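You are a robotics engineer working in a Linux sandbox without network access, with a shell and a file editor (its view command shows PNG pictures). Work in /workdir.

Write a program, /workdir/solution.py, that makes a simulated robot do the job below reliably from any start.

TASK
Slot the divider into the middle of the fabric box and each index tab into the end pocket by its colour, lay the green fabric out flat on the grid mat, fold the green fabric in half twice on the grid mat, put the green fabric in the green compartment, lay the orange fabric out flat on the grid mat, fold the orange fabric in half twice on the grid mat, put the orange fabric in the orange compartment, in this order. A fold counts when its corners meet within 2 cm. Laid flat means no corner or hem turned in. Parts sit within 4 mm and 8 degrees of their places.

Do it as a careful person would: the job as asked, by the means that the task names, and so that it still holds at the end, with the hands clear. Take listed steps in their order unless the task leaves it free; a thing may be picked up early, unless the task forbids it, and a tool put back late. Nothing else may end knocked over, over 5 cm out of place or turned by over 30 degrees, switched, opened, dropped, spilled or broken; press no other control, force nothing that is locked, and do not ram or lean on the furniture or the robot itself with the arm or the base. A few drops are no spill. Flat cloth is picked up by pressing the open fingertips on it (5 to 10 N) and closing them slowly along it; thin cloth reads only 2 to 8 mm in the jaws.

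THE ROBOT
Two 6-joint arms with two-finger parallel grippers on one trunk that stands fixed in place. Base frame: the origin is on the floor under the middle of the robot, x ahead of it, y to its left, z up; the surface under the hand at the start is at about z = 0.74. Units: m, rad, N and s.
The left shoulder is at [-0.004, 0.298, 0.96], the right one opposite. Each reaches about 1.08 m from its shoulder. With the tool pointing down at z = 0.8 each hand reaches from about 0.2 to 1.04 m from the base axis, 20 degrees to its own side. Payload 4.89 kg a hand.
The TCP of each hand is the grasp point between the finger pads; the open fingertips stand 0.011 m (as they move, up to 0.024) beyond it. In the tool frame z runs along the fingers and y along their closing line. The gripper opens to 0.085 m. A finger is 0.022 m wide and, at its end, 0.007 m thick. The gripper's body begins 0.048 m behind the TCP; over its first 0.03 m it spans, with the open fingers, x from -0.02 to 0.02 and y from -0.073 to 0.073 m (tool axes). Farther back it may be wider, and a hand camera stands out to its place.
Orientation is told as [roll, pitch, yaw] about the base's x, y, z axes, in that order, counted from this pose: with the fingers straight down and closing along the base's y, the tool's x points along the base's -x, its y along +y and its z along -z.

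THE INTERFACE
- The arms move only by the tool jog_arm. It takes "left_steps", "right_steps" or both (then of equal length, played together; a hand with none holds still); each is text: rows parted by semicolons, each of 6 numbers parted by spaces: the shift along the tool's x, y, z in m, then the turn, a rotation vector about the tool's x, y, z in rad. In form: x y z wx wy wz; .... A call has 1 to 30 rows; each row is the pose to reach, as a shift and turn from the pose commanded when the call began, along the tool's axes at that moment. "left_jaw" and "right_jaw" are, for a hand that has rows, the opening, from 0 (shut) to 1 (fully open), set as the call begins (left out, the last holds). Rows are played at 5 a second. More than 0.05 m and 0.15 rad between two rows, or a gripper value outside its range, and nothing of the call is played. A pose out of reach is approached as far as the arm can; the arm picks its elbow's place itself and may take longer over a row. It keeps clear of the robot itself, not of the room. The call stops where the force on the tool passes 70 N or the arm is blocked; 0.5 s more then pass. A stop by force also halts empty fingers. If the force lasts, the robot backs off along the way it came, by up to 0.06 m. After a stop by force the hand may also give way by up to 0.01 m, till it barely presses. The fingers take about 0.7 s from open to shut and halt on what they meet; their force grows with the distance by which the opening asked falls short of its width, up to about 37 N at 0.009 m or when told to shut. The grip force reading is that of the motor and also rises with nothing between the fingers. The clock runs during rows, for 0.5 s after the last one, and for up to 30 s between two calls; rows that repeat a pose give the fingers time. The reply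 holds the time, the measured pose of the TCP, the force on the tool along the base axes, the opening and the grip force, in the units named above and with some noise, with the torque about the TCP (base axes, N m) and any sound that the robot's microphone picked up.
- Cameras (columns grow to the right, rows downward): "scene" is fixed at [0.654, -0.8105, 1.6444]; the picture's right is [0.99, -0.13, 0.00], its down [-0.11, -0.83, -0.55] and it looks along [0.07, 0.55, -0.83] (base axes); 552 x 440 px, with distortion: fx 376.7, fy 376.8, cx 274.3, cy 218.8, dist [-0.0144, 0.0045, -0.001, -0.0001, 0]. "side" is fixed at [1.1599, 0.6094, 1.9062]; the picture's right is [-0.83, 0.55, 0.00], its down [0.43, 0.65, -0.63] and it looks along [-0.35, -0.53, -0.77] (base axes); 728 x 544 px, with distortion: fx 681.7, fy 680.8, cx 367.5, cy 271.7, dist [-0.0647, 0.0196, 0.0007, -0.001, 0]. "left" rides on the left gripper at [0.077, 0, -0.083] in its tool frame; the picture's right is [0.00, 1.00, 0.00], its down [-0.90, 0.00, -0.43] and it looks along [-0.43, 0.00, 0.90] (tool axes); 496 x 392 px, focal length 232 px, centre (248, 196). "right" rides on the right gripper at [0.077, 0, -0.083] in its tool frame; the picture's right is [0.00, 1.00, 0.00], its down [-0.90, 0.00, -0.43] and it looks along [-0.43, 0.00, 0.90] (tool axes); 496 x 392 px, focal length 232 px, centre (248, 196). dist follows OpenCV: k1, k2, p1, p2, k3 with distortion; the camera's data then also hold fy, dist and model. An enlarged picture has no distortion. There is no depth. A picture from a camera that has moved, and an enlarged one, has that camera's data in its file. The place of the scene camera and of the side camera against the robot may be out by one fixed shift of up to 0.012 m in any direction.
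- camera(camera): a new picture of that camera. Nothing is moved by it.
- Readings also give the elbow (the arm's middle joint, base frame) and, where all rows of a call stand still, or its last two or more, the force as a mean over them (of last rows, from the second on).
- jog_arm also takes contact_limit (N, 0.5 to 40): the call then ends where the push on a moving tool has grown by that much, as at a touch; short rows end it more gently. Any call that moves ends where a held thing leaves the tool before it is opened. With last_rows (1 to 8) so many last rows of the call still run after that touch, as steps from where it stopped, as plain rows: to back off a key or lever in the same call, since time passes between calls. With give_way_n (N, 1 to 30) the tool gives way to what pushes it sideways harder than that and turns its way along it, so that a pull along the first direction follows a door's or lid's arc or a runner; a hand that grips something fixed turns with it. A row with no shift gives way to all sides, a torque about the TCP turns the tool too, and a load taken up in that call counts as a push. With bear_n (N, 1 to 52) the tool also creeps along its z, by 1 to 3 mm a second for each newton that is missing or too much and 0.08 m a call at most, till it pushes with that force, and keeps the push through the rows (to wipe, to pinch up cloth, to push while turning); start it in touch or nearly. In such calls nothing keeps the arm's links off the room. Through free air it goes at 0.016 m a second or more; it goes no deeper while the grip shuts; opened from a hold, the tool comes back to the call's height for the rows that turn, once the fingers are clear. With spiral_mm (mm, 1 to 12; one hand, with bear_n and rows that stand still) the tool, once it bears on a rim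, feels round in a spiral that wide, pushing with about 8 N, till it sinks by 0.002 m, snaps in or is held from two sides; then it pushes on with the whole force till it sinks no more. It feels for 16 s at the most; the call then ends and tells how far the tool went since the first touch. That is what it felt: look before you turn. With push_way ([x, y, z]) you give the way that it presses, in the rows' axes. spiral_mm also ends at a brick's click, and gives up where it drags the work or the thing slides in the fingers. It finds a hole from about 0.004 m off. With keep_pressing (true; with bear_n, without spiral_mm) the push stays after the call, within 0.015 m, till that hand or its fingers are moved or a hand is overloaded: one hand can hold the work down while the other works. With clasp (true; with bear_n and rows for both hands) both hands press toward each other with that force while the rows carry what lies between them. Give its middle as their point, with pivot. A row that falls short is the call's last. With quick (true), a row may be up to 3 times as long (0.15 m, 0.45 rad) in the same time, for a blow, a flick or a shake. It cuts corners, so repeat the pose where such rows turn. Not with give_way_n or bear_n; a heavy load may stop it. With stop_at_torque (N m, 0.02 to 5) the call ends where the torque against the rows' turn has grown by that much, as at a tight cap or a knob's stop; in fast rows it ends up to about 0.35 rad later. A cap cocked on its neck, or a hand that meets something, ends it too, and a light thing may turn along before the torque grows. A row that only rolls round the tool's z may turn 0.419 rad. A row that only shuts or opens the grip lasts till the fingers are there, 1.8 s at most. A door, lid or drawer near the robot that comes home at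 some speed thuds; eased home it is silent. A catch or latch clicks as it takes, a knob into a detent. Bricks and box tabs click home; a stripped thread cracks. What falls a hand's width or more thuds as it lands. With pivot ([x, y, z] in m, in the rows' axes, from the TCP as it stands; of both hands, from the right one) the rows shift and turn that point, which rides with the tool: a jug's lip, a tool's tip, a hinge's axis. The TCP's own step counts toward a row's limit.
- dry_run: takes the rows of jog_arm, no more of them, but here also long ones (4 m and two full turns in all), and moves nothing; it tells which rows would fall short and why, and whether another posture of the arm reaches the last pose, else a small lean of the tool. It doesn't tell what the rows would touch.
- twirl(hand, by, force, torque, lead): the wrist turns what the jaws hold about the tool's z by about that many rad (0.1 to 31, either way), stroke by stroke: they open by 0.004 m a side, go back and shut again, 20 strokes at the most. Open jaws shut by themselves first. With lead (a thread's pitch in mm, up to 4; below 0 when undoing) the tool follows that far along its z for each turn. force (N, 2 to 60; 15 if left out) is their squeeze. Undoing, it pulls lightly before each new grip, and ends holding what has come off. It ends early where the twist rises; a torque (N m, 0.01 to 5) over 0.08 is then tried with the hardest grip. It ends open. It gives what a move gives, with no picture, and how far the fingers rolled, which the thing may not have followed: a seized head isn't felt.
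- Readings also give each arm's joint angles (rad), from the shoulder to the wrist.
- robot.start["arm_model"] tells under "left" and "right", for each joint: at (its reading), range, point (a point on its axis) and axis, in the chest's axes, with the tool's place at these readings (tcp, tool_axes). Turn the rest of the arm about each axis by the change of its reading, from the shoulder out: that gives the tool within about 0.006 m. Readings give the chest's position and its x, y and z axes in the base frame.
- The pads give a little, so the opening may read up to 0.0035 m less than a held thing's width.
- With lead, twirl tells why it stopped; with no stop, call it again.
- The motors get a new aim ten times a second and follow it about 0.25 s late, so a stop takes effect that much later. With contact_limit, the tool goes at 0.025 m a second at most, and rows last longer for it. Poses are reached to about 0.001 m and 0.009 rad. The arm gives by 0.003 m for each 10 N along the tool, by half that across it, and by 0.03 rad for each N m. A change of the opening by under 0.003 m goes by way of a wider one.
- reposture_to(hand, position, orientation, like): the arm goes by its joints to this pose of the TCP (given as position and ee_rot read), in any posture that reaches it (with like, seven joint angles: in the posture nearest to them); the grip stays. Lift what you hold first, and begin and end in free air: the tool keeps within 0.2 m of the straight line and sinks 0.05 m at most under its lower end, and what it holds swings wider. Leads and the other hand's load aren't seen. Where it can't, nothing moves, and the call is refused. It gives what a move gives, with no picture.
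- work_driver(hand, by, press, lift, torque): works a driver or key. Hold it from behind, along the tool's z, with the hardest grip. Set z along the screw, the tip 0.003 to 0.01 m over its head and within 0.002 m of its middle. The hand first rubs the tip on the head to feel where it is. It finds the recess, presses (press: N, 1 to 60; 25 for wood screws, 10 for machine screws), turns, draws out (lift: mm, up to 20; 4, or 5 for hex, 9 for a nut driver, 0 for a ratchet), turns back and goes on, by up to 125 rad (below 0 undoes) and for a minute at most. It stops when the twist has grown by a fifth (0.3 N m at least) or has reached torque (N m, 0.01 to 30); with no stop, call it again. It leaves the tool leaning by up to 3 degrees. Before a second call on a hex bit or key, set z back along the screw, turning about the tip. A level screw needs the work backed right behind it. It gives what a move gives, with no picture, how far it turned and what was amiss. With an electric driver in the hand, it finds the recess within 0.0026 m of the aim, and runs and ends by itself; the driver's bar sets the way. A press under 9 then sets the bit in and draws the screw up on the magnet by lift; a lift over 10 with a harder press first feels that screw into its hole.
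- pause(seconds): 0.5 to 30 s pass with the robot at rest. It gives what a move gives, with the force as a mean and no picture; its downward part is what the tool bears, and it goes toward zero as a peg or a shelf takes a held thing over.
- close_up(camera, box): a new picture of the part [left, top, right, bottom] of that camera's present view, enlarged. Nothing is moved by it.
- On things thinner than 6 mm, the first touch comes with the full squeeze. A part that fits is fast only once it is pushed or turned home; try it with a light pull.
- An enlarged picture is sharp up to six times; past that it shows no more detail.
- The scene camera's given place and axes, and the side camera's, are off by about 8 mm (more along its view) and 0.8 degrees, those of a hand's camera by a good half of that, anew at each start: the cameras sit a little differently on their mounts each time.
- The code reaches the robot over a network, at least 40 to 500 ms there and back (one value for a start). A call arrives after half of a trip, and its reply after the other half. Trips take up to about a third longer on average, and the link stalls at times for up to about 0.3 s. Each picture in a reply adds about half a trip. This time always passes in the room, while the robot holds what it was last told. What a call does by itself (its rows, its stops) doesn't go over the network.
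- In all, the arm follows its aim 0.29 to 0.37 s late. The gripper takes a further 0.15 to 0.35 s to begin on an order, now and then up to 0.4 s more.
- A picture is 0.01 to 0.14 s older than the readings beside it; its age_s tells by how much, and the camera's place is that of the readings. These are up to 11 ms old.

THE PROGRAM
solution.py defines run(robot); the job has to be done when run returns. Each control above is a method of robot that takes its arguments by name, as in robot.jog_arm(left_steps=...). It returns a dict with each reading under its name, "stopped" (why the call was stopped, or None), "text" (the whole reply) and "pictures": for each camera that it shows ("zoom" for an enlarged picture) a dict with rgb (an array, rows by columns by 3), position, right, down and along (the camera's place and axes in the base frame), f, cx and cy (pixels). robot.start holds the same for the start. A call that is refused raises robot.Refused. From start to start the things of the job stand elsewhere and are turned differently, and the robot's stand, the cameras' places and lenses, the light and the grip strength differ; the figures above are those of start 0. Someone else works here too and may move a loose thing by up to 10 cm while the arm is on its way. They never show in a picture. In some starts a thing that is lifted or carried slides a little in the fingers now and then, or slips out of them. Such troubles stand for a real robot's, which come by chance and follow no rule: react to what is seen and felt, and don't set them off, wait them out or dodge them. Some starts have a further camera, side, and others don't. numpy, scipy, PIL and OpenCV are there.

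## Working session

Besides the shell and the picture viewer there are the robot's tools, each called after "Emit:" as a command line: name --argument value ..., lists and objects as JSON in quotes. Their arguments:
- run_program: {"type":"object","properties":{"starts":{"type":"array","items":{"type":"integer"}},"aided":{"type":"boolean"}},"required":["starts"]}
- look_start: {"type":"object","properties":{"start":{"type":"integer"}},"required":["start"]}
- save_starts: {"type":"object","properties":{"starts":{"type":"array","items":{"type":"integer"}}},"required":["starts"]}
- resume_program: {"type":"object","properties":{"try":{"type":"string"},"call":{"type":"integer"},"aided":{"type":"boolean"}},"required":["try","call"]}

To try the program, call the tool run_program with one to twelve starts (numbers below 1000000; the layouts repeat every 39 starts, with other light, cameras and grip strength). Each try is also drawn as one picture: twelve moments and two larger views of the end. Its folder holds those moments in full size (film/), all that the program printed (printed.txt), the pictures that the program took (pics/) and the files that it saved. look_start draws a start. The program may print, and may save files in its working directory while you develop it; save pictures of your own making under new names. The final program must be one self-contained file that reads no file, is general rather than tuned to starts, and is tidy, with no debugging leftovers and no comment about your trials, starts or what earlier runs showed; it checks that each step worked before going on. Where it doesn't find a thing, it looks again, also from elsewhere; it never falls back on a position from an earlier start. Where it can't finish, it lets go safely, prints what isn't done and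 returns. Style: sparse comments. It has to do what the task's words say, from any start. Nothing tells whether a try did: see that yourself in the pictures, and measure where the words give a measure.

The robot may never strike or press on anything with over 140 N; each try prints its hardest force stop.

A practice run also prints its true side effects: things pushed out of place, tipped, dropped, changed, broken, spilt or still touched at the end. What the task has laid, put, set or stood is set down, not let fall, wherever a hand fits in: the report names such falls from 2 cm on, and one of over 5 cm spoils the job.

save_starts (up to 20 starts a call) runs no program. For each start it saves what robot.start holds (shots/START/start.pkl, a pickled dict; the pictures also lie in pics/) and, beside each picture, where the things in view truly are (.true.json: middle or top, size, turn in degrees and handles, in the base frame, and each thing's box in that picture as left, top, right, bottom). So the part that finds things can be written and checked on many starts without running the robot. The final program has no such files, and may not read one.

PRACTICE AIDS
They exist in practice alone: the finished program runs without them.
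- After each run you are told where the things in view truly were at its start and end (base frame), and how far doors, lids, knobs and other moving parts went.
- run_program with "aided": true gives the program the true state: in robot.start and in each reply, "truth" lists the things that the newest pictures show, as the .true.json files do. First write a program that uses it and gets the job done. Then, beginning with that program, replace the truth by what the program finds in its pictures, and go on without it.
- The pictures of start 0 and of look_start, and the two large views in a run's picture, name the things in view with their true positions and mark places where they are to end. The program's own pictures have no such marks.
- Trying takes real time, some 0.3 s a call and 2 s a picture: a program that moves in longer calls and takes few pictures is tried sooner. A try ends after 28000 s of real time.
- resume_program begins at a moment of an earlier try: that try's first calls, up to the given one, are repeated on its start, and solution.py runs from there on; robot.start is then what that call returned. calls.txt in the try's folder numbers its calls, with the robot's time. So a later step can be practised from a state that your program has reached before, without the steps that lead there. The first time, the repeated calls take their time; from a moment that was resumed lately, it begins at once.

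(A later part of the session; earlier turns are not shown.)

View /workdir/view/a.png

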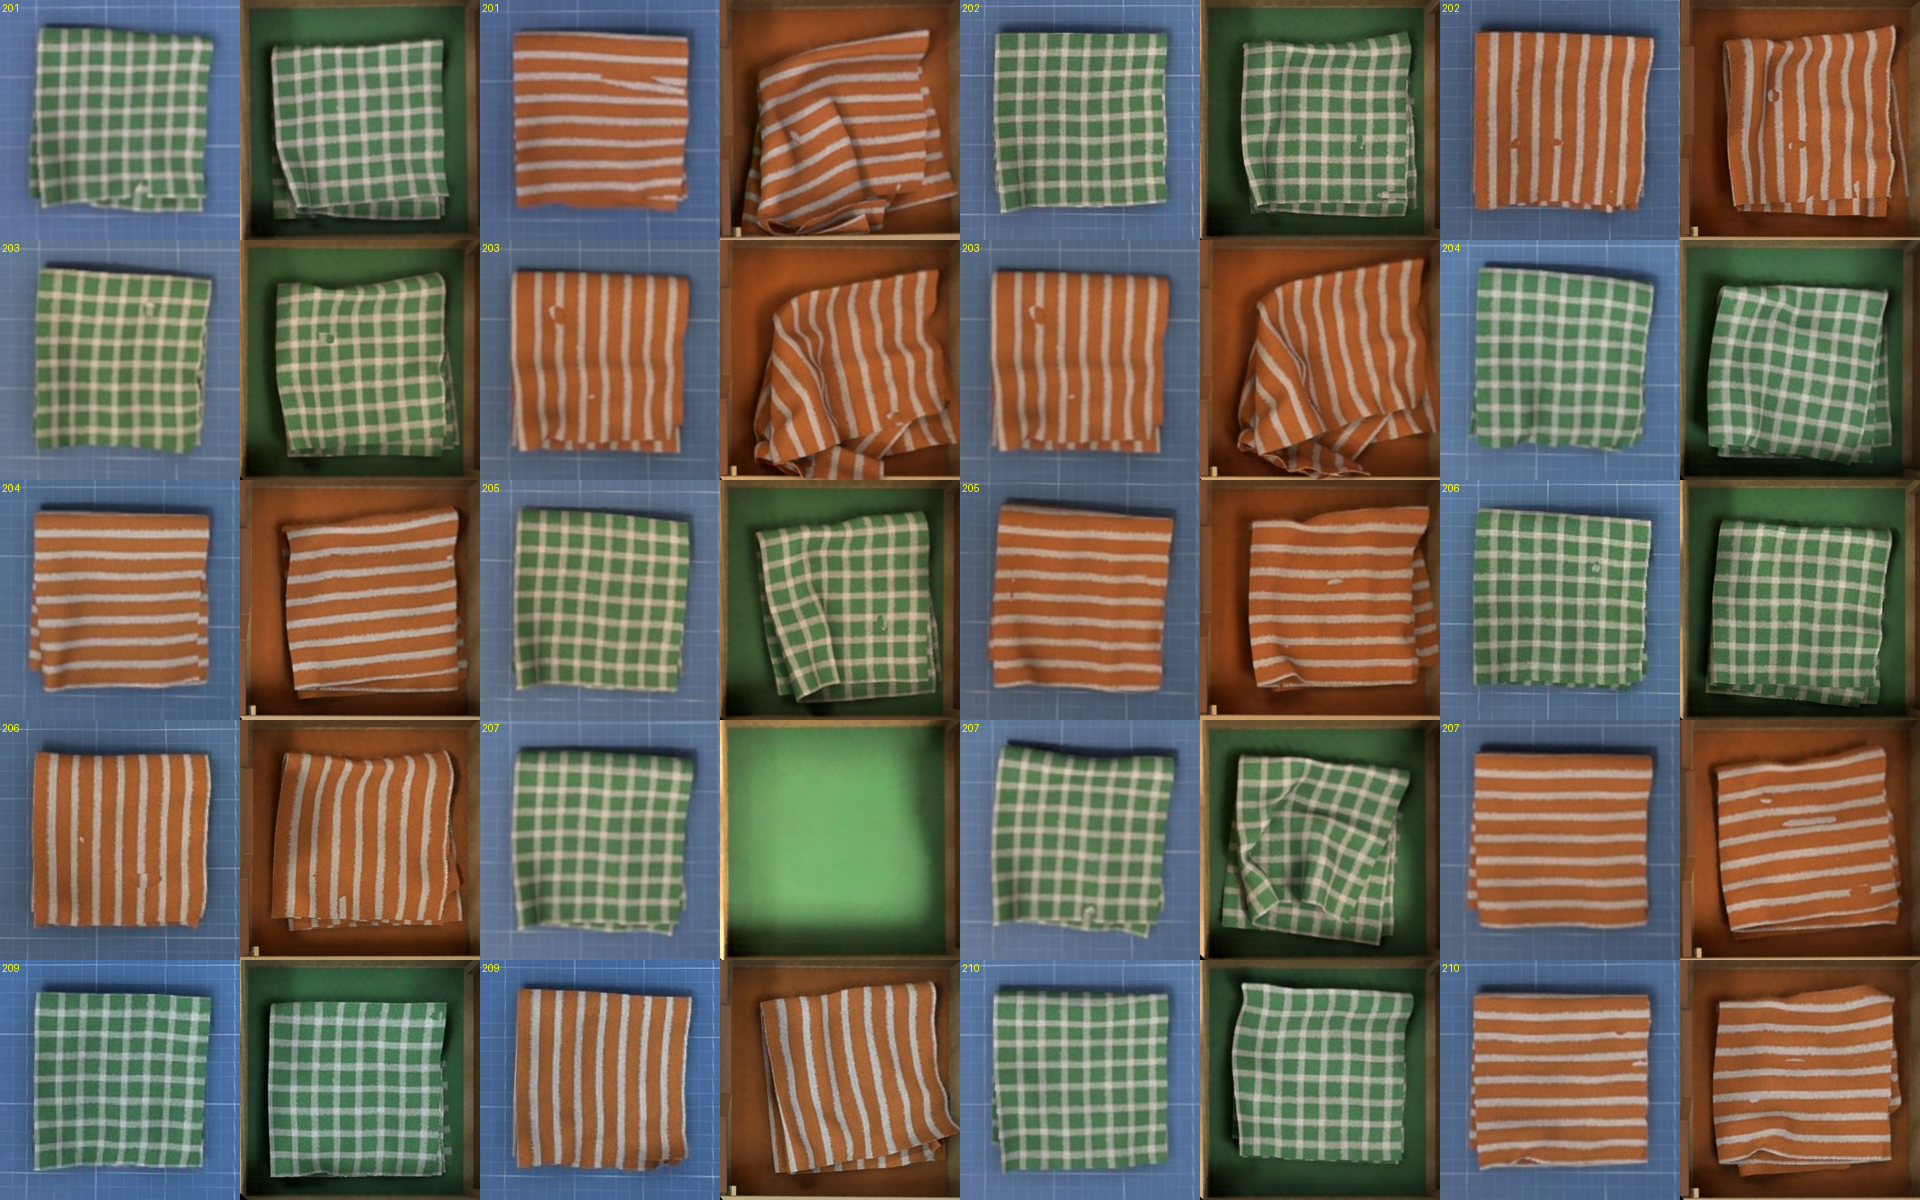

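```bash
cd /workdir; awk '/cloth/{exit} {print}' runs/031_start201/notes.txt | cut -c1-170
```

```text
[5 8 #0] table 0.7397
[14 22 #5] mat [ 0.7238 -0.2256  0.7397] -8.779291352417289 [-0.0011 -0.001  -0.0034  0.0046 -0.0008 -0.0069] 0.19017701589256444 {'right': array([1.1211, 1.0333, 1.0264]
[18 29 #7] box [0.8021 0.0562 0.7394] -8.7 0.75
[22 36 #9] inspect brown [0.96 0.16 0.17 0.12] (array([ 0.9627, -0.3037,  0.7767]), 79, array([-0., -0.,  1.]))
[22 36 #9] inspect green [0.81 0.31 0.09 0.13] (array([ 0.9101, -0.3445,  0.7724]), 79, array([ 0., -0.,  1.]))
[22 36 #9] inspect orange [0.86 0.41 0.68 0.2 ] (array([ 0.9284, -0.2461,  0.7722]), 79, array([-0., -0.,  1.]))
[24 42 #10] last look brown [-0.8  0.5 -0. ] 0.73
[30 51 #10] gripped 0.006 [ 1.8 -1.  -0.1] 5.0
[35 59 #11] register right [ 2.  -1.7 -0.3] 0.76
[36 59 #12] register left [0.3 3.4 5.2] 0.46
[36 59 #12] gauge [-0.6 -2.3  6.9] [-3.8 -0.4 -0.1] [-1.9  1.4 76.1] 0.77
[40 65 #12] lower [ 0.7 -0.3 47.4] [2.8 0.2 1. ] stopped in row 4 (right hand): the force on the tool changed by as much as was asked; the commanded pose now lies on the 
[41 66 #12] lower [-0.7 -0.3 47.9] [3.4 0.7 0.9] stopped in row 4 (right hand): the force on the tool changed by as much as was asked; the commanded pose now lies on the 
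[43 67 #13] register right [-1.9 -0.5  0.2] 0.76
[44 67 #14] register left [-1.2  4.2 -0.6] 0.39
[44 67 #14] gauge [ 0.9 -1.4  6.2] [-0.6 -1.3 -0.1] [-0.3  0.7 62.8] 0.68
[48 72 #14] lower [ 1.7  0.2 53.3] [-1.3  0.5  3.3] stopped in row 2 (right hand): the force on the tool changed by as much as was asked; the commanded pose now lies on t
[49 74 #14] lower [ 1.1  0.2 53. ] [2.4 0.6 1.5] stopped in row 3 (right hand): the force on the tool changed by as much as was asked; the commanded pose now lies on the 
[51 75 #15] register right [-0.3  0.3  0.1] 0.79
[52 75 #16] register left [0.4 3.3 4.8] 0.38
[52 75 #16] gauge [ 0.6  1.4 -4.3] [ 0.3  0.  -0.2] [ 0.3  0.2 54.9] 0.76
[56 80 #16] lower [ 0.8  0.6 48.1] [1.8 0.4 0.9] stopped in row 3 (right hand): the force on the tool changed by as much as was asked; the commanded pose now lies on the 
[57 83 #16] lower [ 0.2  0.3 26. ] [-1.3 -0.6 -1.2] stopped in row 14 (right hand): the force on the tool changed by as much as was asked; the commanded pose now lies on 
[59 85 #17] register right [-3.3 -0.1 -0. ] 0.75
[60 85 #18] register left [-1.1  4.1 -0.7] 0.39
[60 85 #18] gauge [-0.7 -1.2  5.6] [-0.1  0.2 -0.2] [ 3.2  0.3 62.7] 0.69
[64 91 #18] lower [ 0.4 -0.9 36.5] [-0.9 -0.5 -0.4] stopped in row 10 (right hand): the force on the tool changed by as much as was asked; the commanded pose now lies on 
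[65 94 #18] lower [ 0.5  1.1 30.2] [-0.8 -0.3 -3.9] stopped in row 10 (right hand): the force on the tool changed by as much as was asked; the commanded pose now lies on 
[67 95 #19] register right [-2.9 -3.7 -0.7] 0.77
[68 95 #20] register left [ 0.5  3.9 -0.1] 0.37
[68 95 #20] gauge [ 1.3  0.8 -2.4] [ 0.6 -1.3  0.2] [ 3.7  5.2 59.1] 0.75
[72 100 #20] lower [-0.3  0.2 41.9] [-0.1 -0.2  0.8] stopped in row 5 (right hand): the force on the tool changed by as much as was asked; the commanded pose now lies on 
[73 104 #20] lower [ 0.5 -0.9 31.2] [-0.5  0.3 -3. ] stopped in row 12 (right hand): the force on the tool changed by as much as was asked; the commanded pose now lies on
[75 105 #21] register right [-3.4  0.2  0.8] 0.77
[76 105 #22] register left [0.5 3.4 4.2] 0.46
[76 105 #22] gauge [ 2.9  0.4 -3.1] [-0.4 -2.1  0.2] [ 3.5  2.3 53.4] 0.79
[80 110 #22] lower [ 0.4 -0.1 46.1] [ 2.9  0.6 -0.5] stopped in row 4 (right hand): the force on the tool changed by as much as was asked; the commanded pose now lies on 
[81 114 #22] lower [-1.3  0.1 26.9] [-1.6 -0.3 -3.1] stopped in row 13 (right hand): the force on the tool changed by as much as was asked; the commanded pose now lies on
[83 115 #23] register right [-3.6 -0.5 -0.2] 0.66
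[84 115 #24] register left [-2.2  3.4 -0.7] 0.49
[84 115 #24] gauge [-0.1 -1.5  6.3] [-1.1  0.  -0.1] [ 4.1  1.9 65.8] 0.64
[88 121 #24] lower [-0.8  0.8 38.8] [-1.5  0.5 -1. ] stopped in row 8 (right hand): the force on the tool changed by as much as was asked; the commanded pose now lies on 
[89 124 #24] lower [ 1.2 -0.9 37.3] [-1.6 -0.2 -0.7] stopped in row 8 (right hand): the force on the tool changed by as much as was asked; the commanded pose now lies on 
[90 125 #24] TROUBLE the divider does not go into its seat
[100 143 #26] box [0.7839 0.0528 0.7385] -7.3 0.78
[106 152 #29] search brown [ 0.7284 -0.1958] [1.57 1.02 1.57] [(0.68, 1.5), (0.43, 0.98), (0.68, 1.13)]
[106 152 #29] located brown [   5. -254.    2.] [ 0. -1. -0.] 1.87 None
[108 159 #30] last look brown [-0.8 -0.1 -0.1] 0.82
[115 170 #30] gripped 0.0442 [-0.4  0.6  2.2] 0.0
[122 179 #31] meeting [ 0.3  2.2 -1.6] 0.91
[125 185 #31] handed None 0.0062 [ 0.4 -1.8  1.4]
[132 203 #32] register left [0.7 5.3 4.7] 0.74
[133 203 #33] register right [-0.1 -7.2 -4.2] 0.91
[133 203 #33] gauge [5.5 0.5 2.8] [-2.2 -0.2  0.2] [-0.5 -1.2 66.3] 0.86
[137 209 #33] lower [-0.1 -0.1 42.4] [ 0.7  0.5 -0.4] stopped in row 7 (left hand): the force on the tool changed by as much as was asked; the commanded pose now lies on 
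[138 214 #33] lower [-0.3  0.1  2.6] [-2.4 -0.6  4.8] None
[141 218 #34] register left [-1.2  0.   0.8] 0.81
[142 218 #35] register right [-3.  -2.  -2.8] 0.43
[142 218 #35] gauge [-4.8  0.4 -0.4] [-0.7 -0.2  0.2] [ 0.8 -4.8  4.8] 0.82
[148 227 #38] search brown [0.7839 0.053 ] [0.43 0.84 0.79] [(0.23, 0.14), (0.79, 0.31), (0.81, 0.31), (0.43, 0.5)]
[154 239 #41] search brown [0.7874 0.0505] [0.5  0.87 0.64] [(0.0, 0.29), (0.68, 0.38), (0.19, 0.44), (0.7, 0.26)]
[164 257 #46] search brown [ 0.7878 -0.5816] [0.57 0.58 0.56] [(0.16, 0.42), (0.21, 0.21), (0.16, 0.26)]
[170 269 #49] search brown [ 0.7849 -0.5554] [0.56 0.64 0.57] [(0.19, 0.44), (0.16, 0.5), (0.19, 0.47)]
[184 293 #56] search brown [ 0.9278 -0.2336] [0.28 0.02 0.28] [(0.0, 0.28), (0.0, -0.0), (0.0, 0.28), (0.13, -0.28)]
[194 311 #61] search brown [ 0.7798 -0.5096] [0.58 0.6  0.56] [(0.19, 0.24), (0.25, 0.43), (0.18, 0.43)]
[200 324 #64] search brown [ 0.7788 -0.5526] [0.54 0.6  0.54] [(0.16, 0.28), (0.25, 0.41), (0.16, 0.37)]
[200 324 #64] located brown [ 8. -4. 38.] [-0.    0.08  1.  ] 0.87 None
[202 334 #65] last look brown [ 0.4 -5.   0.3] 0.39
[202 334 #65] last look brown [ 0.5 -6.9  0.5] 0.52
[208 344 #65] gripped 0.006 [-1.9  0.2 -0.1] 0.0
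[213 350 #66] register right [ 1.8 -5.9 -4.1] 0.84
[214 350 #67] register left [ 6.8 -0.3  5. ] 0.68
[214 350 #67] gauge [ 0.9 -1.  -1.5] [ 0.8 -0.2  0.4] [-2.7  4.7 70.2] 0.82
[218 359 #67] lower [-0.5  0.4  1.4] [ 0.5 -0.1  1. ] stopped in row 19 (right hand): the force on the tool changed by as much as was asked; the commanded pose now lies o
[221 363 #68] register right [-0.9 -0.5 -0.6] 0.79
[222 363 #69] register left [-0.3 -0.4  3.6] 0.26
[228 373 #72] search brown [0.7865 0.0516] [0.45 0.96 0.68] [(0.53, 0.21), (0.94, 0.67), (0.93, 0.67), (0.93, 0.66)]
[228 373 #72] located brown [-1. -0. 38.] [-0.  0.  1.] 1.26 None
[230 380 #73] last look green [-0.3 -2.  -0.2] 1.00
[236 389 #73] gripped 0.0499 [-0.2  0.6 -0.1] 0.0
[241 400 #74] register right [-0.   0.3  0.1] 0.85
[242 400 #75] register left [ 8.  -3.6  5.4] 0.70
[242 400 #75] gauge [ 0.  -0.3  2.5] [-0.1  0.1 -0.1] [-176.2   -2.2   70. ] 0.56
[246 407 #75] lower [-0.4  0.3  1.7] [ 1.7 -0.1  1.3] None
[249 411 #76] register right [-0.5  0.3 -0.5] 0.90
[250 411 #77] register left [ 7.8 -3.5  6.3] 0.74
[250 411 #77] gauge [-0.7 -0.8 -1.2] [-0.8  0.8  0.6] [-177.8    0.3   20.8] 0.64
[252 415 #78] last look orange [-0.1 -1.1  0. ] 0.92
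[258 424 #78] gripped 0.0497 [0.7 0.2 3.2] 30.0
[263 433 #79] register right [-1.5 -1.3  1.1] 0.84
[264 433 #80] register left [ 8.1 -1.8  4.9] 0.80
[264 433 #80] gauge [-1.   0.4  1. ] [ 1.4  0.5 -0.7] [182.2   5.6  69.5] 0.85
[268 441 #80] lower [0.2 1.1 0.9] [ 0.3 -0.1  0.3] None
[271 444 #81] register right [-1.4 -0.1  0.4] 0.87
[272 444 #82] register left [ 2.6 -2.2  4.5] 0.54
[272 444 #82] gauge [-0.2  4.7 -5.2] [0.3 0.2 1.5] [183.5   0.3  16.8] 0.77
[278 452 #85] search orange [0.9624 0.0258] [0.45 1.27 1.54] [(0.0, 0.45), (0.98, 1.2), (0.98, 1.21), (0.96, 1.23)]
[278 452 #85] located orange [182.   3.  52.] [ 0.11 -0.05  0.99] 1.54 None
[280 457 #86] last look orange [ 0.3 -0.1  0. ] 0.20
[280 457 #86] last look orange [ 1.1 -6.   0.3] 0.60
[286 466 #86] gripped 0.0504 [ 0.5 -0.1 -0.1] 34.0
[291 474 #87] register right [ 0.6  0.  -0. ] 0.83
[292 474 #88] register left [ 7.9 -1.7  4.7] 0.86
[292 474 #88] gauge [ 4.3  3.  -1.9] [-1.2 -3.9 -1.2] [178.8  -4.3  66.8] 0.69
[296 480 #88] lower [ 0.  -1.2 27.4] [ 1.7 -0.5  1.5] stopped in row 6 (right hand): the force on the tool changed by as much as was asked; the commanded pose now lies on
[297 482 #88] lower [-3.3  0.2 27.8] [ 0.4 -0.1  2.3] stopped in row 8 (right hand): the force on the tool changed by as much as was asked; the commanded pose now lies on
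[299 483 #89] register right [-0.4 -0.  -0.3] 0.77
[300 483 #90] register left [ 2.4 -2.7  4.2] 0.57
[300 483 #90] gauge [-0.2  8.  -3.4] [ 0.   0.2 -0.4] [181.4   1.6  52.3] 0.69
[304 489 #90] lower [-0.4 -0.9 25.1] [0.4 0.8 2.4] stopped in row 8 (right hand): the force on the tool changed by as much as was asked; the commanded pose now lies on th
[305 491 #90] lower [-3.5 -0.9 24.7] [-0.3  0.2  0.9] stopped in row 10 (right hand): the force on the tool changed by as much as was asked; the commanded pose now lies o
[307 492 #91] register right [ 0. -0. -0.] 0.78
[308 492 #92] register left [ 1.7 -1.3  4.8] 0.53
[308 492 #92] gauge [-0.2  2.1 -0.4] [ 1.8  0.8 -0.7] [176.6  -1.2  55.8] 0.55
[312 498 #92] lower [-0.8  0.6 24.6] [0.  0.6 1.6] stopped in row 9 (right hand): the force on the tool changed by as much as was asked; the commanded pose now lies on th
[313 501 #92] lower [-4.   0.  24.1] [0.1 0.1 1.2] stopped in row 9 (right hand): the force on the tool changed by as much as was asked; the commanded pose now lies on th
[315 502 #93] register right [ 0.6 -0.2 -0.2] 0.90
[316 502 #94] register left [ 1.3 -1.7  4.6] 0.55
[316 502 #94] gauge [-0.1 -0.   0.1] [ 0.1 -0.3 -1. ] [173.3   1.9  56.9] 0.62
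[320 508 #94] lower [-0.9 -0.3 24.7] [0.5 0.  1.4] stopped in row 8 (right hand): the force on the tool changed by as much as was asked; the commanded pose now lies on th
[321 510 #94] lower [-3.  -0.  24.8] [ 0.7 -0.4  2.2] stopped in row 8 (right hand): the force on the tool changed by as much as was asked; the commanded pose now lies on
[323 511 #95] register right [-0.5 -0.1  0.4] 0.77
[324 511 #96] register left [ 1.9 -1.8  4.2] 0.52
[324 511 #96] gauge [0.3 0.8 0.3] [ 1.8  0.1 -0.7] [175.5  -0.8  56.2] 0.61
[328 517 #96] lower [-0.9  0.1 24.5] [-0.1 -0.4  1. ] stopped in row 8 (right hand): the force on the tool changed by as much as was asked; the commanded pose now lies on
[329 519 #96] lower [-3.2  0.4 24.1] [-0.3 -0.2  2.4] stopped in row 8 (right hand): the force on the tool changed by as much as was asked; the commanded pose now lies on
[331 520 #97] register right [ 0.4  0.1 -0. ] 0.86
[332 520 #98] register left [ 1.3 -1.5  4.4] 0.53
[332 520 #98] gauge [-0.2  0.9  1. ] [-0.1 -0.6 -1.1] [172.2  -0.1  57.9] 0.61
[336 526 #98] lower [ 0.  -0.1 24.5] [-1.  -0.6  1.6] stopped in row 7 (right hand): the force on the tool changed by as much as was asked; the commanded pose now lies on
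[337 528 #98] lower [-4.3 -0.2 23.7] [-0.8 -0.1  1.2] stopped in row 9 (right hand): the force on the tool changed by as much as was asked; the commanded pose now lies on
[339 529 #99] register right [-0.4 -0.1 -0.2] 0.73
[340 529 #100] register left [ 1.8 -1.8  4.4] 0.55
[340 529 #100] gauge [ 0.3  5.9 -1.8] [2.7 0.5 0. ] [179.9   1.   55.3] 0.49
[340 529 #100] gauge [-0.1  8.2  0.1] [ 9.2  1.  -1.3] [182.3   1.4  57.2] 0.61
[340 529 #100] TROUBLE the seat of the orange index tab is out of reach
[350 550 #102] box [0.781  0.0525 0.7399] -7.8 0.75
[356 558 #105] search orange [ 0.7273 -0.1959] [1.78 1.08 1.78] [(0.79, 1.73), (0.37, 0.84), (0.78, 1.73)]
[356 558 #105] located orange [ -28. -251.   -0.] [0. 1. 0.] 2.08 None
[358 567 #106] last look orange [-0.   0.2 -0.8] 0.75
[365 578 #106] gripped 0.0501 [-0.7 -1.1  4.7] 45.0
[370 590 #107] register right [-0.9 -0.3 -0.2] 0.73
[371 590 #108] register left [-0.3 -5.3  2.7] 0.48
[371 590 #108] gauge [-0.5  1.1 -2.7] [-3.8 -0.3 -0.3] [178.4   1.6  68.3] 0.45
[375 595 #108] lower [ 0.4  0.7 27.2] [0.  0.5 0.7] stopped in row 6 (right hand): the force on the tool changed by as much as was asked; the commanded pose now lies on t
[376 598 #108] lower [-2.8 -0.5 27.1] [0.4 0.2 1.9] stopped in row 8 (right hand): the force on the tool changed by as much as was asked; the commanded pose now lies on t
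[378 598 #109] register right [ 1.5 -0.6 -0.7] 0.88
[379 598 #110] register left [ 2.5 -4.2  3.5] 0.44
[379 598 #110] gauge [0.  2.2 0.3] [ 3.6  0.1 -0.3] [174.8   0.5  56.9] 0.79
[383 604 #110] lower [-0.4 -0.5 27.9] [0.5 0.1 0.7] stopped in row 6 (right hand): the force on the tool changed by as much as was asked; the commanded pose now lies on t
[384 606 #110] lower [-3.3  0.9 27.5] [ 1.2 -1.1  1. ] stopped in row 8 (right hand): the force on the tool changed by as much as was asked; the commanded pose now lies o
[386 607 #111] register right [-0.7  0.4  0. ] 0.91
[387 607 #112] register left [ 3.  -4.4  3.2] 0.45
[387 607 #112] gauge [-0.1  3.9  0.4] [ 8.3  0.2 -1.1] [177.8   0.1  56.6] 0.83
[391 613 #112] lower [ 0.1 -0.9 27.3] [0.  0.4 0.5] stopped in row 6 (right hand): the force on the tool changed by as much as was asked; the commanded pose now lies on t
[392 615 #112] lower [-4.2  0.4 27.4] [ 0.4 -0.7  1.8] stopped in row 8 (right hand): the force on the tool changed by as much as was asked; the commanded pose now lies o
[394 616 #113] register right [0.2 0.1 0.1] 0.91
[395 616 #114] register left [ 2.5 -3.9  4.1] 0.50
[395 616 #114] gauge [ 0.3  3.2 -0.5] [ 2.4 -0.6 -0.6] [174.3  -1.   56.2] 0.86
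[399 622 #114] lower [ 0.6  0.2 27.2] [ 1.5 -0.2  1. ] stopped in row 7 (right hand): the force on the tool changed by as much as was asked; the commanded pose now lies o
[400 624 #114] lower [-3.1  0.  26.8] [0.7 1.2 2. ] stopped in row 8 (right hand): the force on the tool changed by as much as was asked; the commanded pose now lies on t
[402 625 #115] register right [-0.  -0.   0.5] 0.83
[403 625 #116] register left [ 1.7 -2.9  4.7] 0.55
[403 625 #116] gauge [-0.2  2.5  0.2] [ 3.3  0.2 -0.1] [176.3   0.4  56.5] 0.85
[407 631 #116] lower [ 0.2  0.6 26. ] [-0.5  0.   1.7] stopped in row 7 (right hand): the force on the tool changed by as much as was asked; the commanded pose now lies o
[408 634 #116] lower [-3.4 -0.3 26.1] [ 0.8 -0.5  1.7] stopped in row 9 (right hand): the force on the tool changed by as much as was asked; the commanded pose now lies o
[410 635 #117] register right [-0.1 -0.4 -0.1] 0.78
[411 635 #118] register left [ 2.  -2.8  4.4] 0.53
[411 635 #118] gauge [ 0.1  0.9 -0.3] [ 1.3  0.1 -0.1] [173.6  -0.8  56. ] 0.79
[415 640 #118] lower [-0.8 -0.1 26. ] [0.5 0.3 1.5] stopped in row 7 (right hand): the force on the tool changed by as much as was asked; the commanded pose now lies on t
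[416 643 #118] lower [-2.7 -0.6 26. ] [0.8 1.  2.1] stopped in row 9 (right hand): the force on the tool changed by as much as was asked; the commanded pose now lies on t
[418 644 #119] register right [-0.3 -0.   0.2] 0.77
[419 644 #120] register left [ 2.  -2.5  4.3] 0.53
[419 644 #120] gauge [-0.4  0.1  0.1] [ 0.8  0.1 -1.1] [174.    0.4  56.8] 0.79
[423 650 #120] lower [-0.1 -0.7 25.8] [ 0.4 -0.4  0.9] stopped in row 7 (right hand): the force on the tool changed by as much as was asked; the commanded pose now lies o
[424 652 #120] lower [-3.4 -0.1 25.8] [ 0.1 -0.5  2. ] stopped in row 9 (right hand): the force on the tool changed by as much as was asked; the commanded pose now lies o
[425 653 #120] TROUBLE the orange index tab does not go into its seat
[435 673 #122] box [0.7809 0.0523 0.7393] -7.9 0.76
[441 681 #125] search orange [ 0.7304 -0.1927] [0.4  1.25 1.3 ] [(0.27, 0.14), (0.56, 1.02), (0.56, 1.02)]
[441 681 #125] located orange [   5. -250.   28.] [0.02 0.18 0.98] 1.30 None
[443 686 #126] last look orange [ 1.1 -1.4  0.1] 0.33
[443 686 #126] last look orange [ 0.1 -7.6  1.4] 0.60
[449 695 #126] gripped 0.05 [-0.5  0.2  0.8] 40.0
[454 704 #127] register right [ 0.1 -0.6  0.1] 0.85
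[455 704 #128] register left [ 8.3 -2.5  5.4] 0.85
[455 704 #128] gauge [-1.6 -4.3 -1.9] [-3.7  0.8  0.7] [175.9   3.5  65.9] 0.73
[459 711 #128] lower [0.6 0.8 8.4] [-0.3  0.8 -1.3] stopped in row 14 (right hand): the force on the tool changed by as much as was asked; the commanded pose now lies on 
[460 713 #128] lower [-0.6 -0.6  7.3] [-0.3  0.7  6.3] None
[463 717 #129] register right [-0.1  0.1  0.3] 0.88
[464 717 #130] register left [ 2.7 -3.6  4.5] 0.54
[464 717 #130] gauge [-0.4  5.4 -4.1] [0.2 0.5 0.6] [182.9   0.8  18.1] 0.78
[470 725 #133] search orange [0.9621 0.026 ] [0.47 0.92 1.46] [(0.0, 0.47), (0.57, 1.06), (0.86, 1.23), (0.86, 1.2)]
[470 725 #133] located orange [178.  -1.  50.] [-0. -0.  1.] 1.76 None
```

```bash
cd /workdir; sed -n 1,290p src/38_fitter.py
```

```text
# ---------------------------------------------------------------- fitting the divider and the tabs

NAMES = {'brown': 'divider', 'green': 'green index tab', 'orange': 'orange index tab'}
SEATS = {'brown': (0.0, 0.0, 0.006), 'green': (-0.1775, 0.0, 0.022), 'orange': (0.1775, 0.0, 0.022)}
RIM = 0.05
LANDING = (0.0, 0.03, 0.11)
Hold = collections.namedtuple('Hold', 'frame width flat')


def hold(fingers, closing, tip, width, flat=False):
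    """The tool's frame in a part's frame, with the fingertips at a point; 'flat' is for a part that lies."""
    R = tool_frame(fingers, closing)
    return Hold(Frame(tip - finger_reach(width) * R[:, 2], R), width, flat)


def holds(name):
    """The holds in which a part can be slotted in, the most upright first."""
    width, thick, top = PARTS[name].high * [2, 2, 1]
    leans = [(np.sin(lean), np.cos(lean)) for lean in np.radians(np.arange(0, 51, 5))]
    by_faces = [hold([k * s, 0, -c], [0, side, 0], [0.012 * k * s, 0, top - 0.021 + 0.011 * s], thick)
                for s, c in leans[:8 if name == 'brown' else None] for k in ((1, -1) if s else (1,)) for side in (1, -1)]
    if name == 'brown':
        return by_faces
    by_edges = [hold([0, s, -c], [-1, 0, 0], [0, min(0.012 * s, 0.004), top - 0.018 + 0.011 * s], width) for s, c in leans]
    return by_edges + by_faces + [hold([0, 1, -1], [-1, 0, 0], [0, -0.0058, top - 0.017], width, True)]


def lifts(name):
    """Holds from all sides, which only serve to lift a part out of an awkward place."""
    shape, (across, normal, _), found = PARTS[name], np.eye(3), []
    if name == 'brown':
        bars = [(np.array([x, 0, height / 2]), UP, height) for x, height in ((0.058, 0.044), (-0.058, 0.044), (0.0, 0.066))]
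    else:
        bars = [(shape.middle + s * np.cross(normal, axis), axis, (shape.high - shape.low) @ axis) for s in (0.0, 0.013, -0.013) for axis in (across, UP)]
    for (middle, axis, width), angle, side in itertools.product(bars, np.radians(np.arange(0, 360, 15)), (1, -1)):
        fingers = turn(angle * normal) @ UP
        entry = shape.cast(middle - 0.2 * fingers, fingers[None])[0][0] - 0.2
        found.append(hold(fingers, side * normal, middle + (entry + 0.019) * fingers, 2 * shape.high[1]))
        fingers = turn(angle * axis) @ normal
        if abs(fingers[1]) > 0.7:
            found.append(hold(fingers, side * axis, middle + np.sign(fingers[1]) * (shape.high[1] - 0.011 * abs(np.sin(angle))) * normal, width, True))
        elif name != 'brown':
            found += [hold(fingers, side * axis, middle + 0.003 * fingers + s * normal, width) for s in (0.0, 0.007, -0.007)]
    return found


HOLDS = {name: holds(name) for name in PARTS}
ACROSS = [hold([0, 1, 0], [0, 0, side], [0.058 * k, 0.003, 0.022], 0.044, True) for k in (1, -1) for side in (1, -1)]


def alike(name, frame):
    """The frames in which a part looks the same."""
    frames = [frame] if name == 'brown' else [frame, frame.nudged([0, 0, PARTS[name].high[2], np.pi, 0, 0])]
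    return [Frame(frame.p, R) for frame in frames for R in (frame.R, flipped(frame.R))]


class Fitter:
    """Takes the divider and the tabs to their seats in the box."""

    def __init__(self, cell):
        self.cell, self.body, self.eyes = cell, cell.body, cell.eyes
        self.racked, self.drawn = set(PARTS), np.zeros(2)
        self.held, self.sure = None, True

    def tool(self, hand):
        return Frame(*self.body.pose(hand))

    def seats(self, name):
        return alike(name, self.cell.box.holding(Frame.flat(SEATS[name], np.pi / 2)))[:2]

    def is_seated(self, name):
        middle = PARTS[name].middle
        return any(norm(seat.place(middle) - frame.place(middle)) < 0.005 and norm(rotvec(seat.R.T @ frame.R)) < 0.14
                   for seat in self.seats(name) for frame in alike(name, self.cell.parts[name]))

    def refit(self, views, name, frame, spread):
        """A resting part's frame, and how sure that is."""
        racks = {name: frame} if name in self.racked and frame.R[2, 2] > 0.9 else self.cell.racks
        others = self.cell.scene(name, hands=len(views) == 1) + [(RACKS[slot], place) for slot, place in racks.items()]
        frame, share = fit(views, PARTS[name], frame, spread, np.geomspace(max(spread[0], 0.003), 0.001, 4), others)
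        return settled(PARTS[name], frame), share

    def record(self, name, frame):
        """Notes where a part is; while it is in the rack, the rack's empty slots move along."""
        racks = self.cell.racks
        self.cell.parts[name] = frame
        if name in self.racked:
            if name in racks and name == min(self.racked):
                frame = max(alike(name, frame)[:2], key=lambda frame: frame.R[:, 0] @ racks[name].R[:, 0])
                racks.update({slot: frame.holding(racks[name].relative(racks[slot])) for slot in set(racks) - self.racked})
            racks[name] = frame

    def look_round(self, near, ways):
        """Close views of a place from those of the given sides that the hand can get to."""
        views = []
        for swing, tilt in ways:
            with contextlib.suppress(Trouble):
                views.append(self.cell.view_of(near + 0.025 * UP, swing, tilt, 0.3, size=0.13))
        return views

    def inspect(self, name, near):
        """Looks for the rack at a place; notes the parts in it and tells whether the named one is among them."""
        views, found = self.look_round(near, ((0.6, 0.75), (-0.6, 0.75))), set()
        for part in sorted(self.racked) if views else ():
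            fits = [self.refit(views, part, frame, (0.008, 0.006, 0.1, 0.15)) for frame in spot_part(views, part, near, 0.16)]
            frame, share = max(fits, key=lambda option: option[1], default=(None, 0.0))
            note('inspect', part, np.round([s for _, s in fits], 2), frame and (frame.place(PARTS[part].middle), round(np.degrees(bearing(frame.R[:, 0]))), frame.R[2].round(2)))
            if share > 0.55:
                self.record(part, frame)
                found.add(part)
        return name in found

    def search(self, name, near):
        """A fallen part's likeliest frame at a place, and how sure that is."""
        cell = self.cell
        views = self.look_round(near, np.array([(0.6, 0.65), (0.0, 0.15), (-0.6, 0.65)]) + cell.chance.uniform(-0.1, 0.1, (3, 2)) * [2, 1])
        if len(views) < 2:
            return None, 0.0
        search = Search(views, name, cell.obstacles(name), near)
        frames = search.best(cell.chance, 0.13)
        best = max(frames, key=search.score)
        known = [frame for frame in (self.seats(name)[0], cell.racks.get(name)) if frame and norm(frame.p - near) < 0.13]
        fits = [self.refit(views, name, frame, (0.006, 0.005, 0.1, 0.1)) for frame in frames + known]
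        note('search', name, near[:2], np.round([search.score(f) for f in frames], 2), [(round(float(s), 2), round(float(search.score(f)), 2)) for f, s in fits])
        frame, share = max((option for option in fits if search.score(option[0]) > search.score(best) - 0.3), key=lambda option: option[1], default=(None, 0.0))
        return (frame, search.score(best) + 0.3) if share > 0.6 else (best, search.score(best))

    def places(self, name, views):
        """Where to look for a part: where it last was, then wherever its colour shows, and in the box."""
        cell, tried = self.cell, []
        for attempt in range(-1, 4):
            if attempt < 0:
                frames = [cell.parts.pop(name)] if name in cell.parts else []
            else:
                frames = spot_part(views if views and not attempt else cell.overview(attempt), name, cell.mat.p, 0.5)[:3]
                frames[1:1] = [cell.box.nudged([0.6 * SEATS[name][0], 0, 0, 0, 0, 0])] * (name not in self.racked)
            for near in (at_height(frame.place(PARTS[name].middle), cell.mat.p[2]) for frame in frames):
                if all(norm(near - place) > 0.07 for place in tried):
                    tried.append(near)
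                    yield near

    def least(self, name, frame):
        """The score that a fallen part needs to count as found; in the box, much of it is hidden or like the ground."""
        inside = (np.abs(self.cell.box.local(frame.place(PARTS[name].middle))[:2]) < BOX.high[:2] - [0.01, 0]).all()
        return (0.65 if name == 'brown' else 0.85) if inside else 1.0

    def locate(self, name, views=()):
        if name in self.racked and any(self.inspect(name, near) for near in self.places(name, views)):
            return
        self.racked.discard(name)
        frame, best = None, 0.0
        for near in itertools.islice(self.places(name, views), 8):
            found, score = self.search(name, near)
            middle = found and at_height(found.place(PARTS[name].middle), near[2])
            if score > 0.55 and (score < 1.0 or norm(middle - near) > 0.08):
                found, score = max((found, score), self.search(name, middle), key=lambda option: option[1])
            if score > best and score > self.least(name, found):
                frame, best = found, score
            self.sure = best > (1.0 if name == 'brown' else 0.85)
            if self.sure:
                break
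        if frame is None:
            raise Trouble('the %s was not found' % NAMES[name])
        note('located', name, (1000 * self.cell.box.local(frame.place(PARTS[name].middle))).round(), frame.R[2].round(2), '%.2f' % best, truly(self, name, frame))
        self.cell.parts[name] = frame

    def reaches(self, hand, tool, rise, spare=0.004):
        arm = self.body.arms[hand]
        return all(arm.solve(tool.p + spare * arm.outward(tool.p) + z * UP, tool.R) is not None for z in (0.0, rise))

    def above(self, hand, tool):
        """Where the hand waits, and looks, before it grips."""
        p = tool.p - 0.045 * tool.R[:, 2] + 0.025 * UP
        return self.body.in_reach(hand, at_height(p, max(p[2], self.cell.mat.p[2] + 0.115)), tool.R)

    def can_take(self, hand, name, start, way, rise=0.025):
        tool, opening = start.holding(way.frame), way.width + 0.022
        return (way.flat == (abs(start.R[2, 1]) > 0.7) and tool.R[2, 2] < -0.5 and self.reaches(hand, tool, rise)
                and all(self.cell.clear(tool.p - s * tool.R[:, 2], tool.R, opening, name) for s in (0.0, 0.02))
                and self.body.arms[hand].solve(*self.above(hand, tool)) is not None)

    def ways_to_take(self, hand, name, options, rise=0.025):
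        for way, start in itertools.product(options, alike(name, self.cell.parts[name])):
            if self.can_take(hand, name, start, way, rise):
                yield start, way

    def seat_for(self, hand, name, grip, like):
        """Of a part's two seats, the one in reach that takes the least turning; None if neither is in reach."""
        for seat in sorted(self.seats(name), key=lambda seat: -seat.R[:, 0] @ like.R[:, 0]):
            if self.reaches(hand, seat.holding(grip), RIM + 0.004 - SEATS[name][2]):
                return seat
        return None

    def last_look(self, name, frame):
        """A part's frame as the waiting hand sees it; one in the rack has to show clearly."""
        view = self.eyes.look('right', frame.place(PARTS[name].corners), 0.03)
        for spread in ((0.0015, 0.0005, 0.005, 0.02), (0.006, 0.0005, 0.01, 0.06)):
            seen, share = self.refit([view], name, frame, spread)
            note('last look', name, (1000 * frame.local(seen.p)).round(1), '%.2f' % share)
            if share > 0.4:
                return seen
        if name in self.racked:
            raise Trouble('the %s is no longer where it was' % NAMES[name])
        return frame

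    def take(self, hand, name, start, way):
        """Looks once more from close by, then grips the part; gives the tool's frame in the part's."""
        body, above = self.body, self.above(hand, start.holding(way.frame))
        body.travel({hand: above, other(hand): self.cell.park(other(hand))}, {hand: min(way.width + 0.022, FULL_OPEN)})
        seen = self.last_look(name, start) if hand == 'right' else start
        tool = seen.holding(way.frame)
        if way.flat:
            tool.p[2] += 0.002
        body.move(hand, tool.p - 0.032 * tool.R[:, 2], tool.R, 0.12)
        if body.move(hand, *tool.pose, 0.025, contact_limit=8):
            body.move(hand, *above, 0.1)
            raise Trouble('something is in the way of the fingers at the %s' % NAMES[name])
        body.settle(hand, *tool.pose)
        self.held = hand, name, way.width
        pressing = {'bear_n': 3} if way.flat else {}
        if way.flat:
            body.stay([hand], 4, **pressing)
        body.stay([hand], 5, 0.0, **pressing)
        note('gripped', body.width(hand), body.force(hand), np.degrees(np.arccos(min(-tool.R[2, 2], 1))).round())
        if not self.holds():
            self.release()
            raise Trouble('the fingers missed the %s' % NAMES[name])
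        return seen.relative(self.tool(hand))

    def holds(self):
        hand, _, width = self.held
        return max(width - 0.007, 0.001) < self.body.width(hand) < width + 0.004

    def check_hold(self):
        if not self.holds():
            raise Trouble('the %s is not in the fingers' % NAMES[self.held[1]])

    def carry(self, route, speed=0.15):
        stopped = self.body.sweep({self.held[0]: route}, speed)
        self.cell.parts[self.held[1]] = Frame(self.tool(self.held[0]).p, np.eye(3))
        self.check_hold()
        if stopped:
            raise Trouble(stopped)

    def lift(self):
        """Draws the part straight up, then over its neighbours."""
        hand, name, _ = self.held
        p, R = self.body.pose(hand)
        self.racked.discard(name)
        self.carry([(p + 0.022 * UP, R)], 0.06)
        self.carry([self.body.in_reach(hand, p + 0.08 * UP, R)])

    def release(self):
        (hand, _, width), self.held = self.held, None
        self.body.stay([hand], 5, max(width, self.body.width(hand)) + 0.016)
        p, R = self.body.pose(hand)
        self.body.sweep({hand: [(p - 0.03 * R[:, 2], R), self.body.in_reach(hand, p - 0.045 * R[:, 2] + 0.03 * UP, R)]}, 0.12)

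    def set_down(self, R=None):
        """Lowers whatever is still held onto the mat and opens the fingers."""
        if self.held:
            body, (hand, name, _) = self.body, self.held
            p, Q = body.pose(hand)
            if name not in self.racked and body.width(hand) > 0.001:
                over = body.in_reach(hand, self.cell.mat.place(LANDING), Q if R is None else R)
                body.move(hand, *body.in_reach(hand, at_height(p, max(p[2], over[0][2] + 0.04)), Q), 0.15)
                with contextlib.suppress(Trouble):
                    body.travel({other(hand): self.cell.park(other(hand))})
                with contextlib.suppress(Trouble):
                    self.carry([raised(over, 0.04), over])
                if body.width(hand) > 0.001:
                    body.move(hand, at_height(body.pose(hand)[0], over[0][2] - 0.1), speed=0.025, contact_limit=4)
            self.release()

    def laying(self, hand, grip):
        """How to turn the hand so that the part comes to lie flat on the mat; None if it cannot."""
        over, options = self.cell.mat.place(LANDING), []
        for yaw, side in itertools.product(np.arange(8) * np.pi / 4, (1, -1)):
            R = turn(yaw * UP) @ tool_frame(self.body.arms['right'].outward(over), side * UP) @ grip.R
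            R = turn(unit(np.cross(UP, R[:, 2])) * max(np.arccos(np.clip(-R[2, 2], -1, 1)) - 0.7, 0)) @ R
            if self.reaches(hand, Frame(over - 0.09 * UP, R), 0.13):
                options.append((abs(np.sin(yaw)) + 0.1 * norm(rotvec(self.tool(hand).R.T @ R)), R))
        return min(options, key=lambda option: option[0], default=(0, None))[1]

    def fetch(self, name):
        """Lays a fallen part on the mat by any hold that is to be had; tells whether there is one."""
        start, middle = self.cell.parts[name], PARTS[name].middle
        tip = lambda way: way.frame.place([0, 0, FINGERTIP])
```

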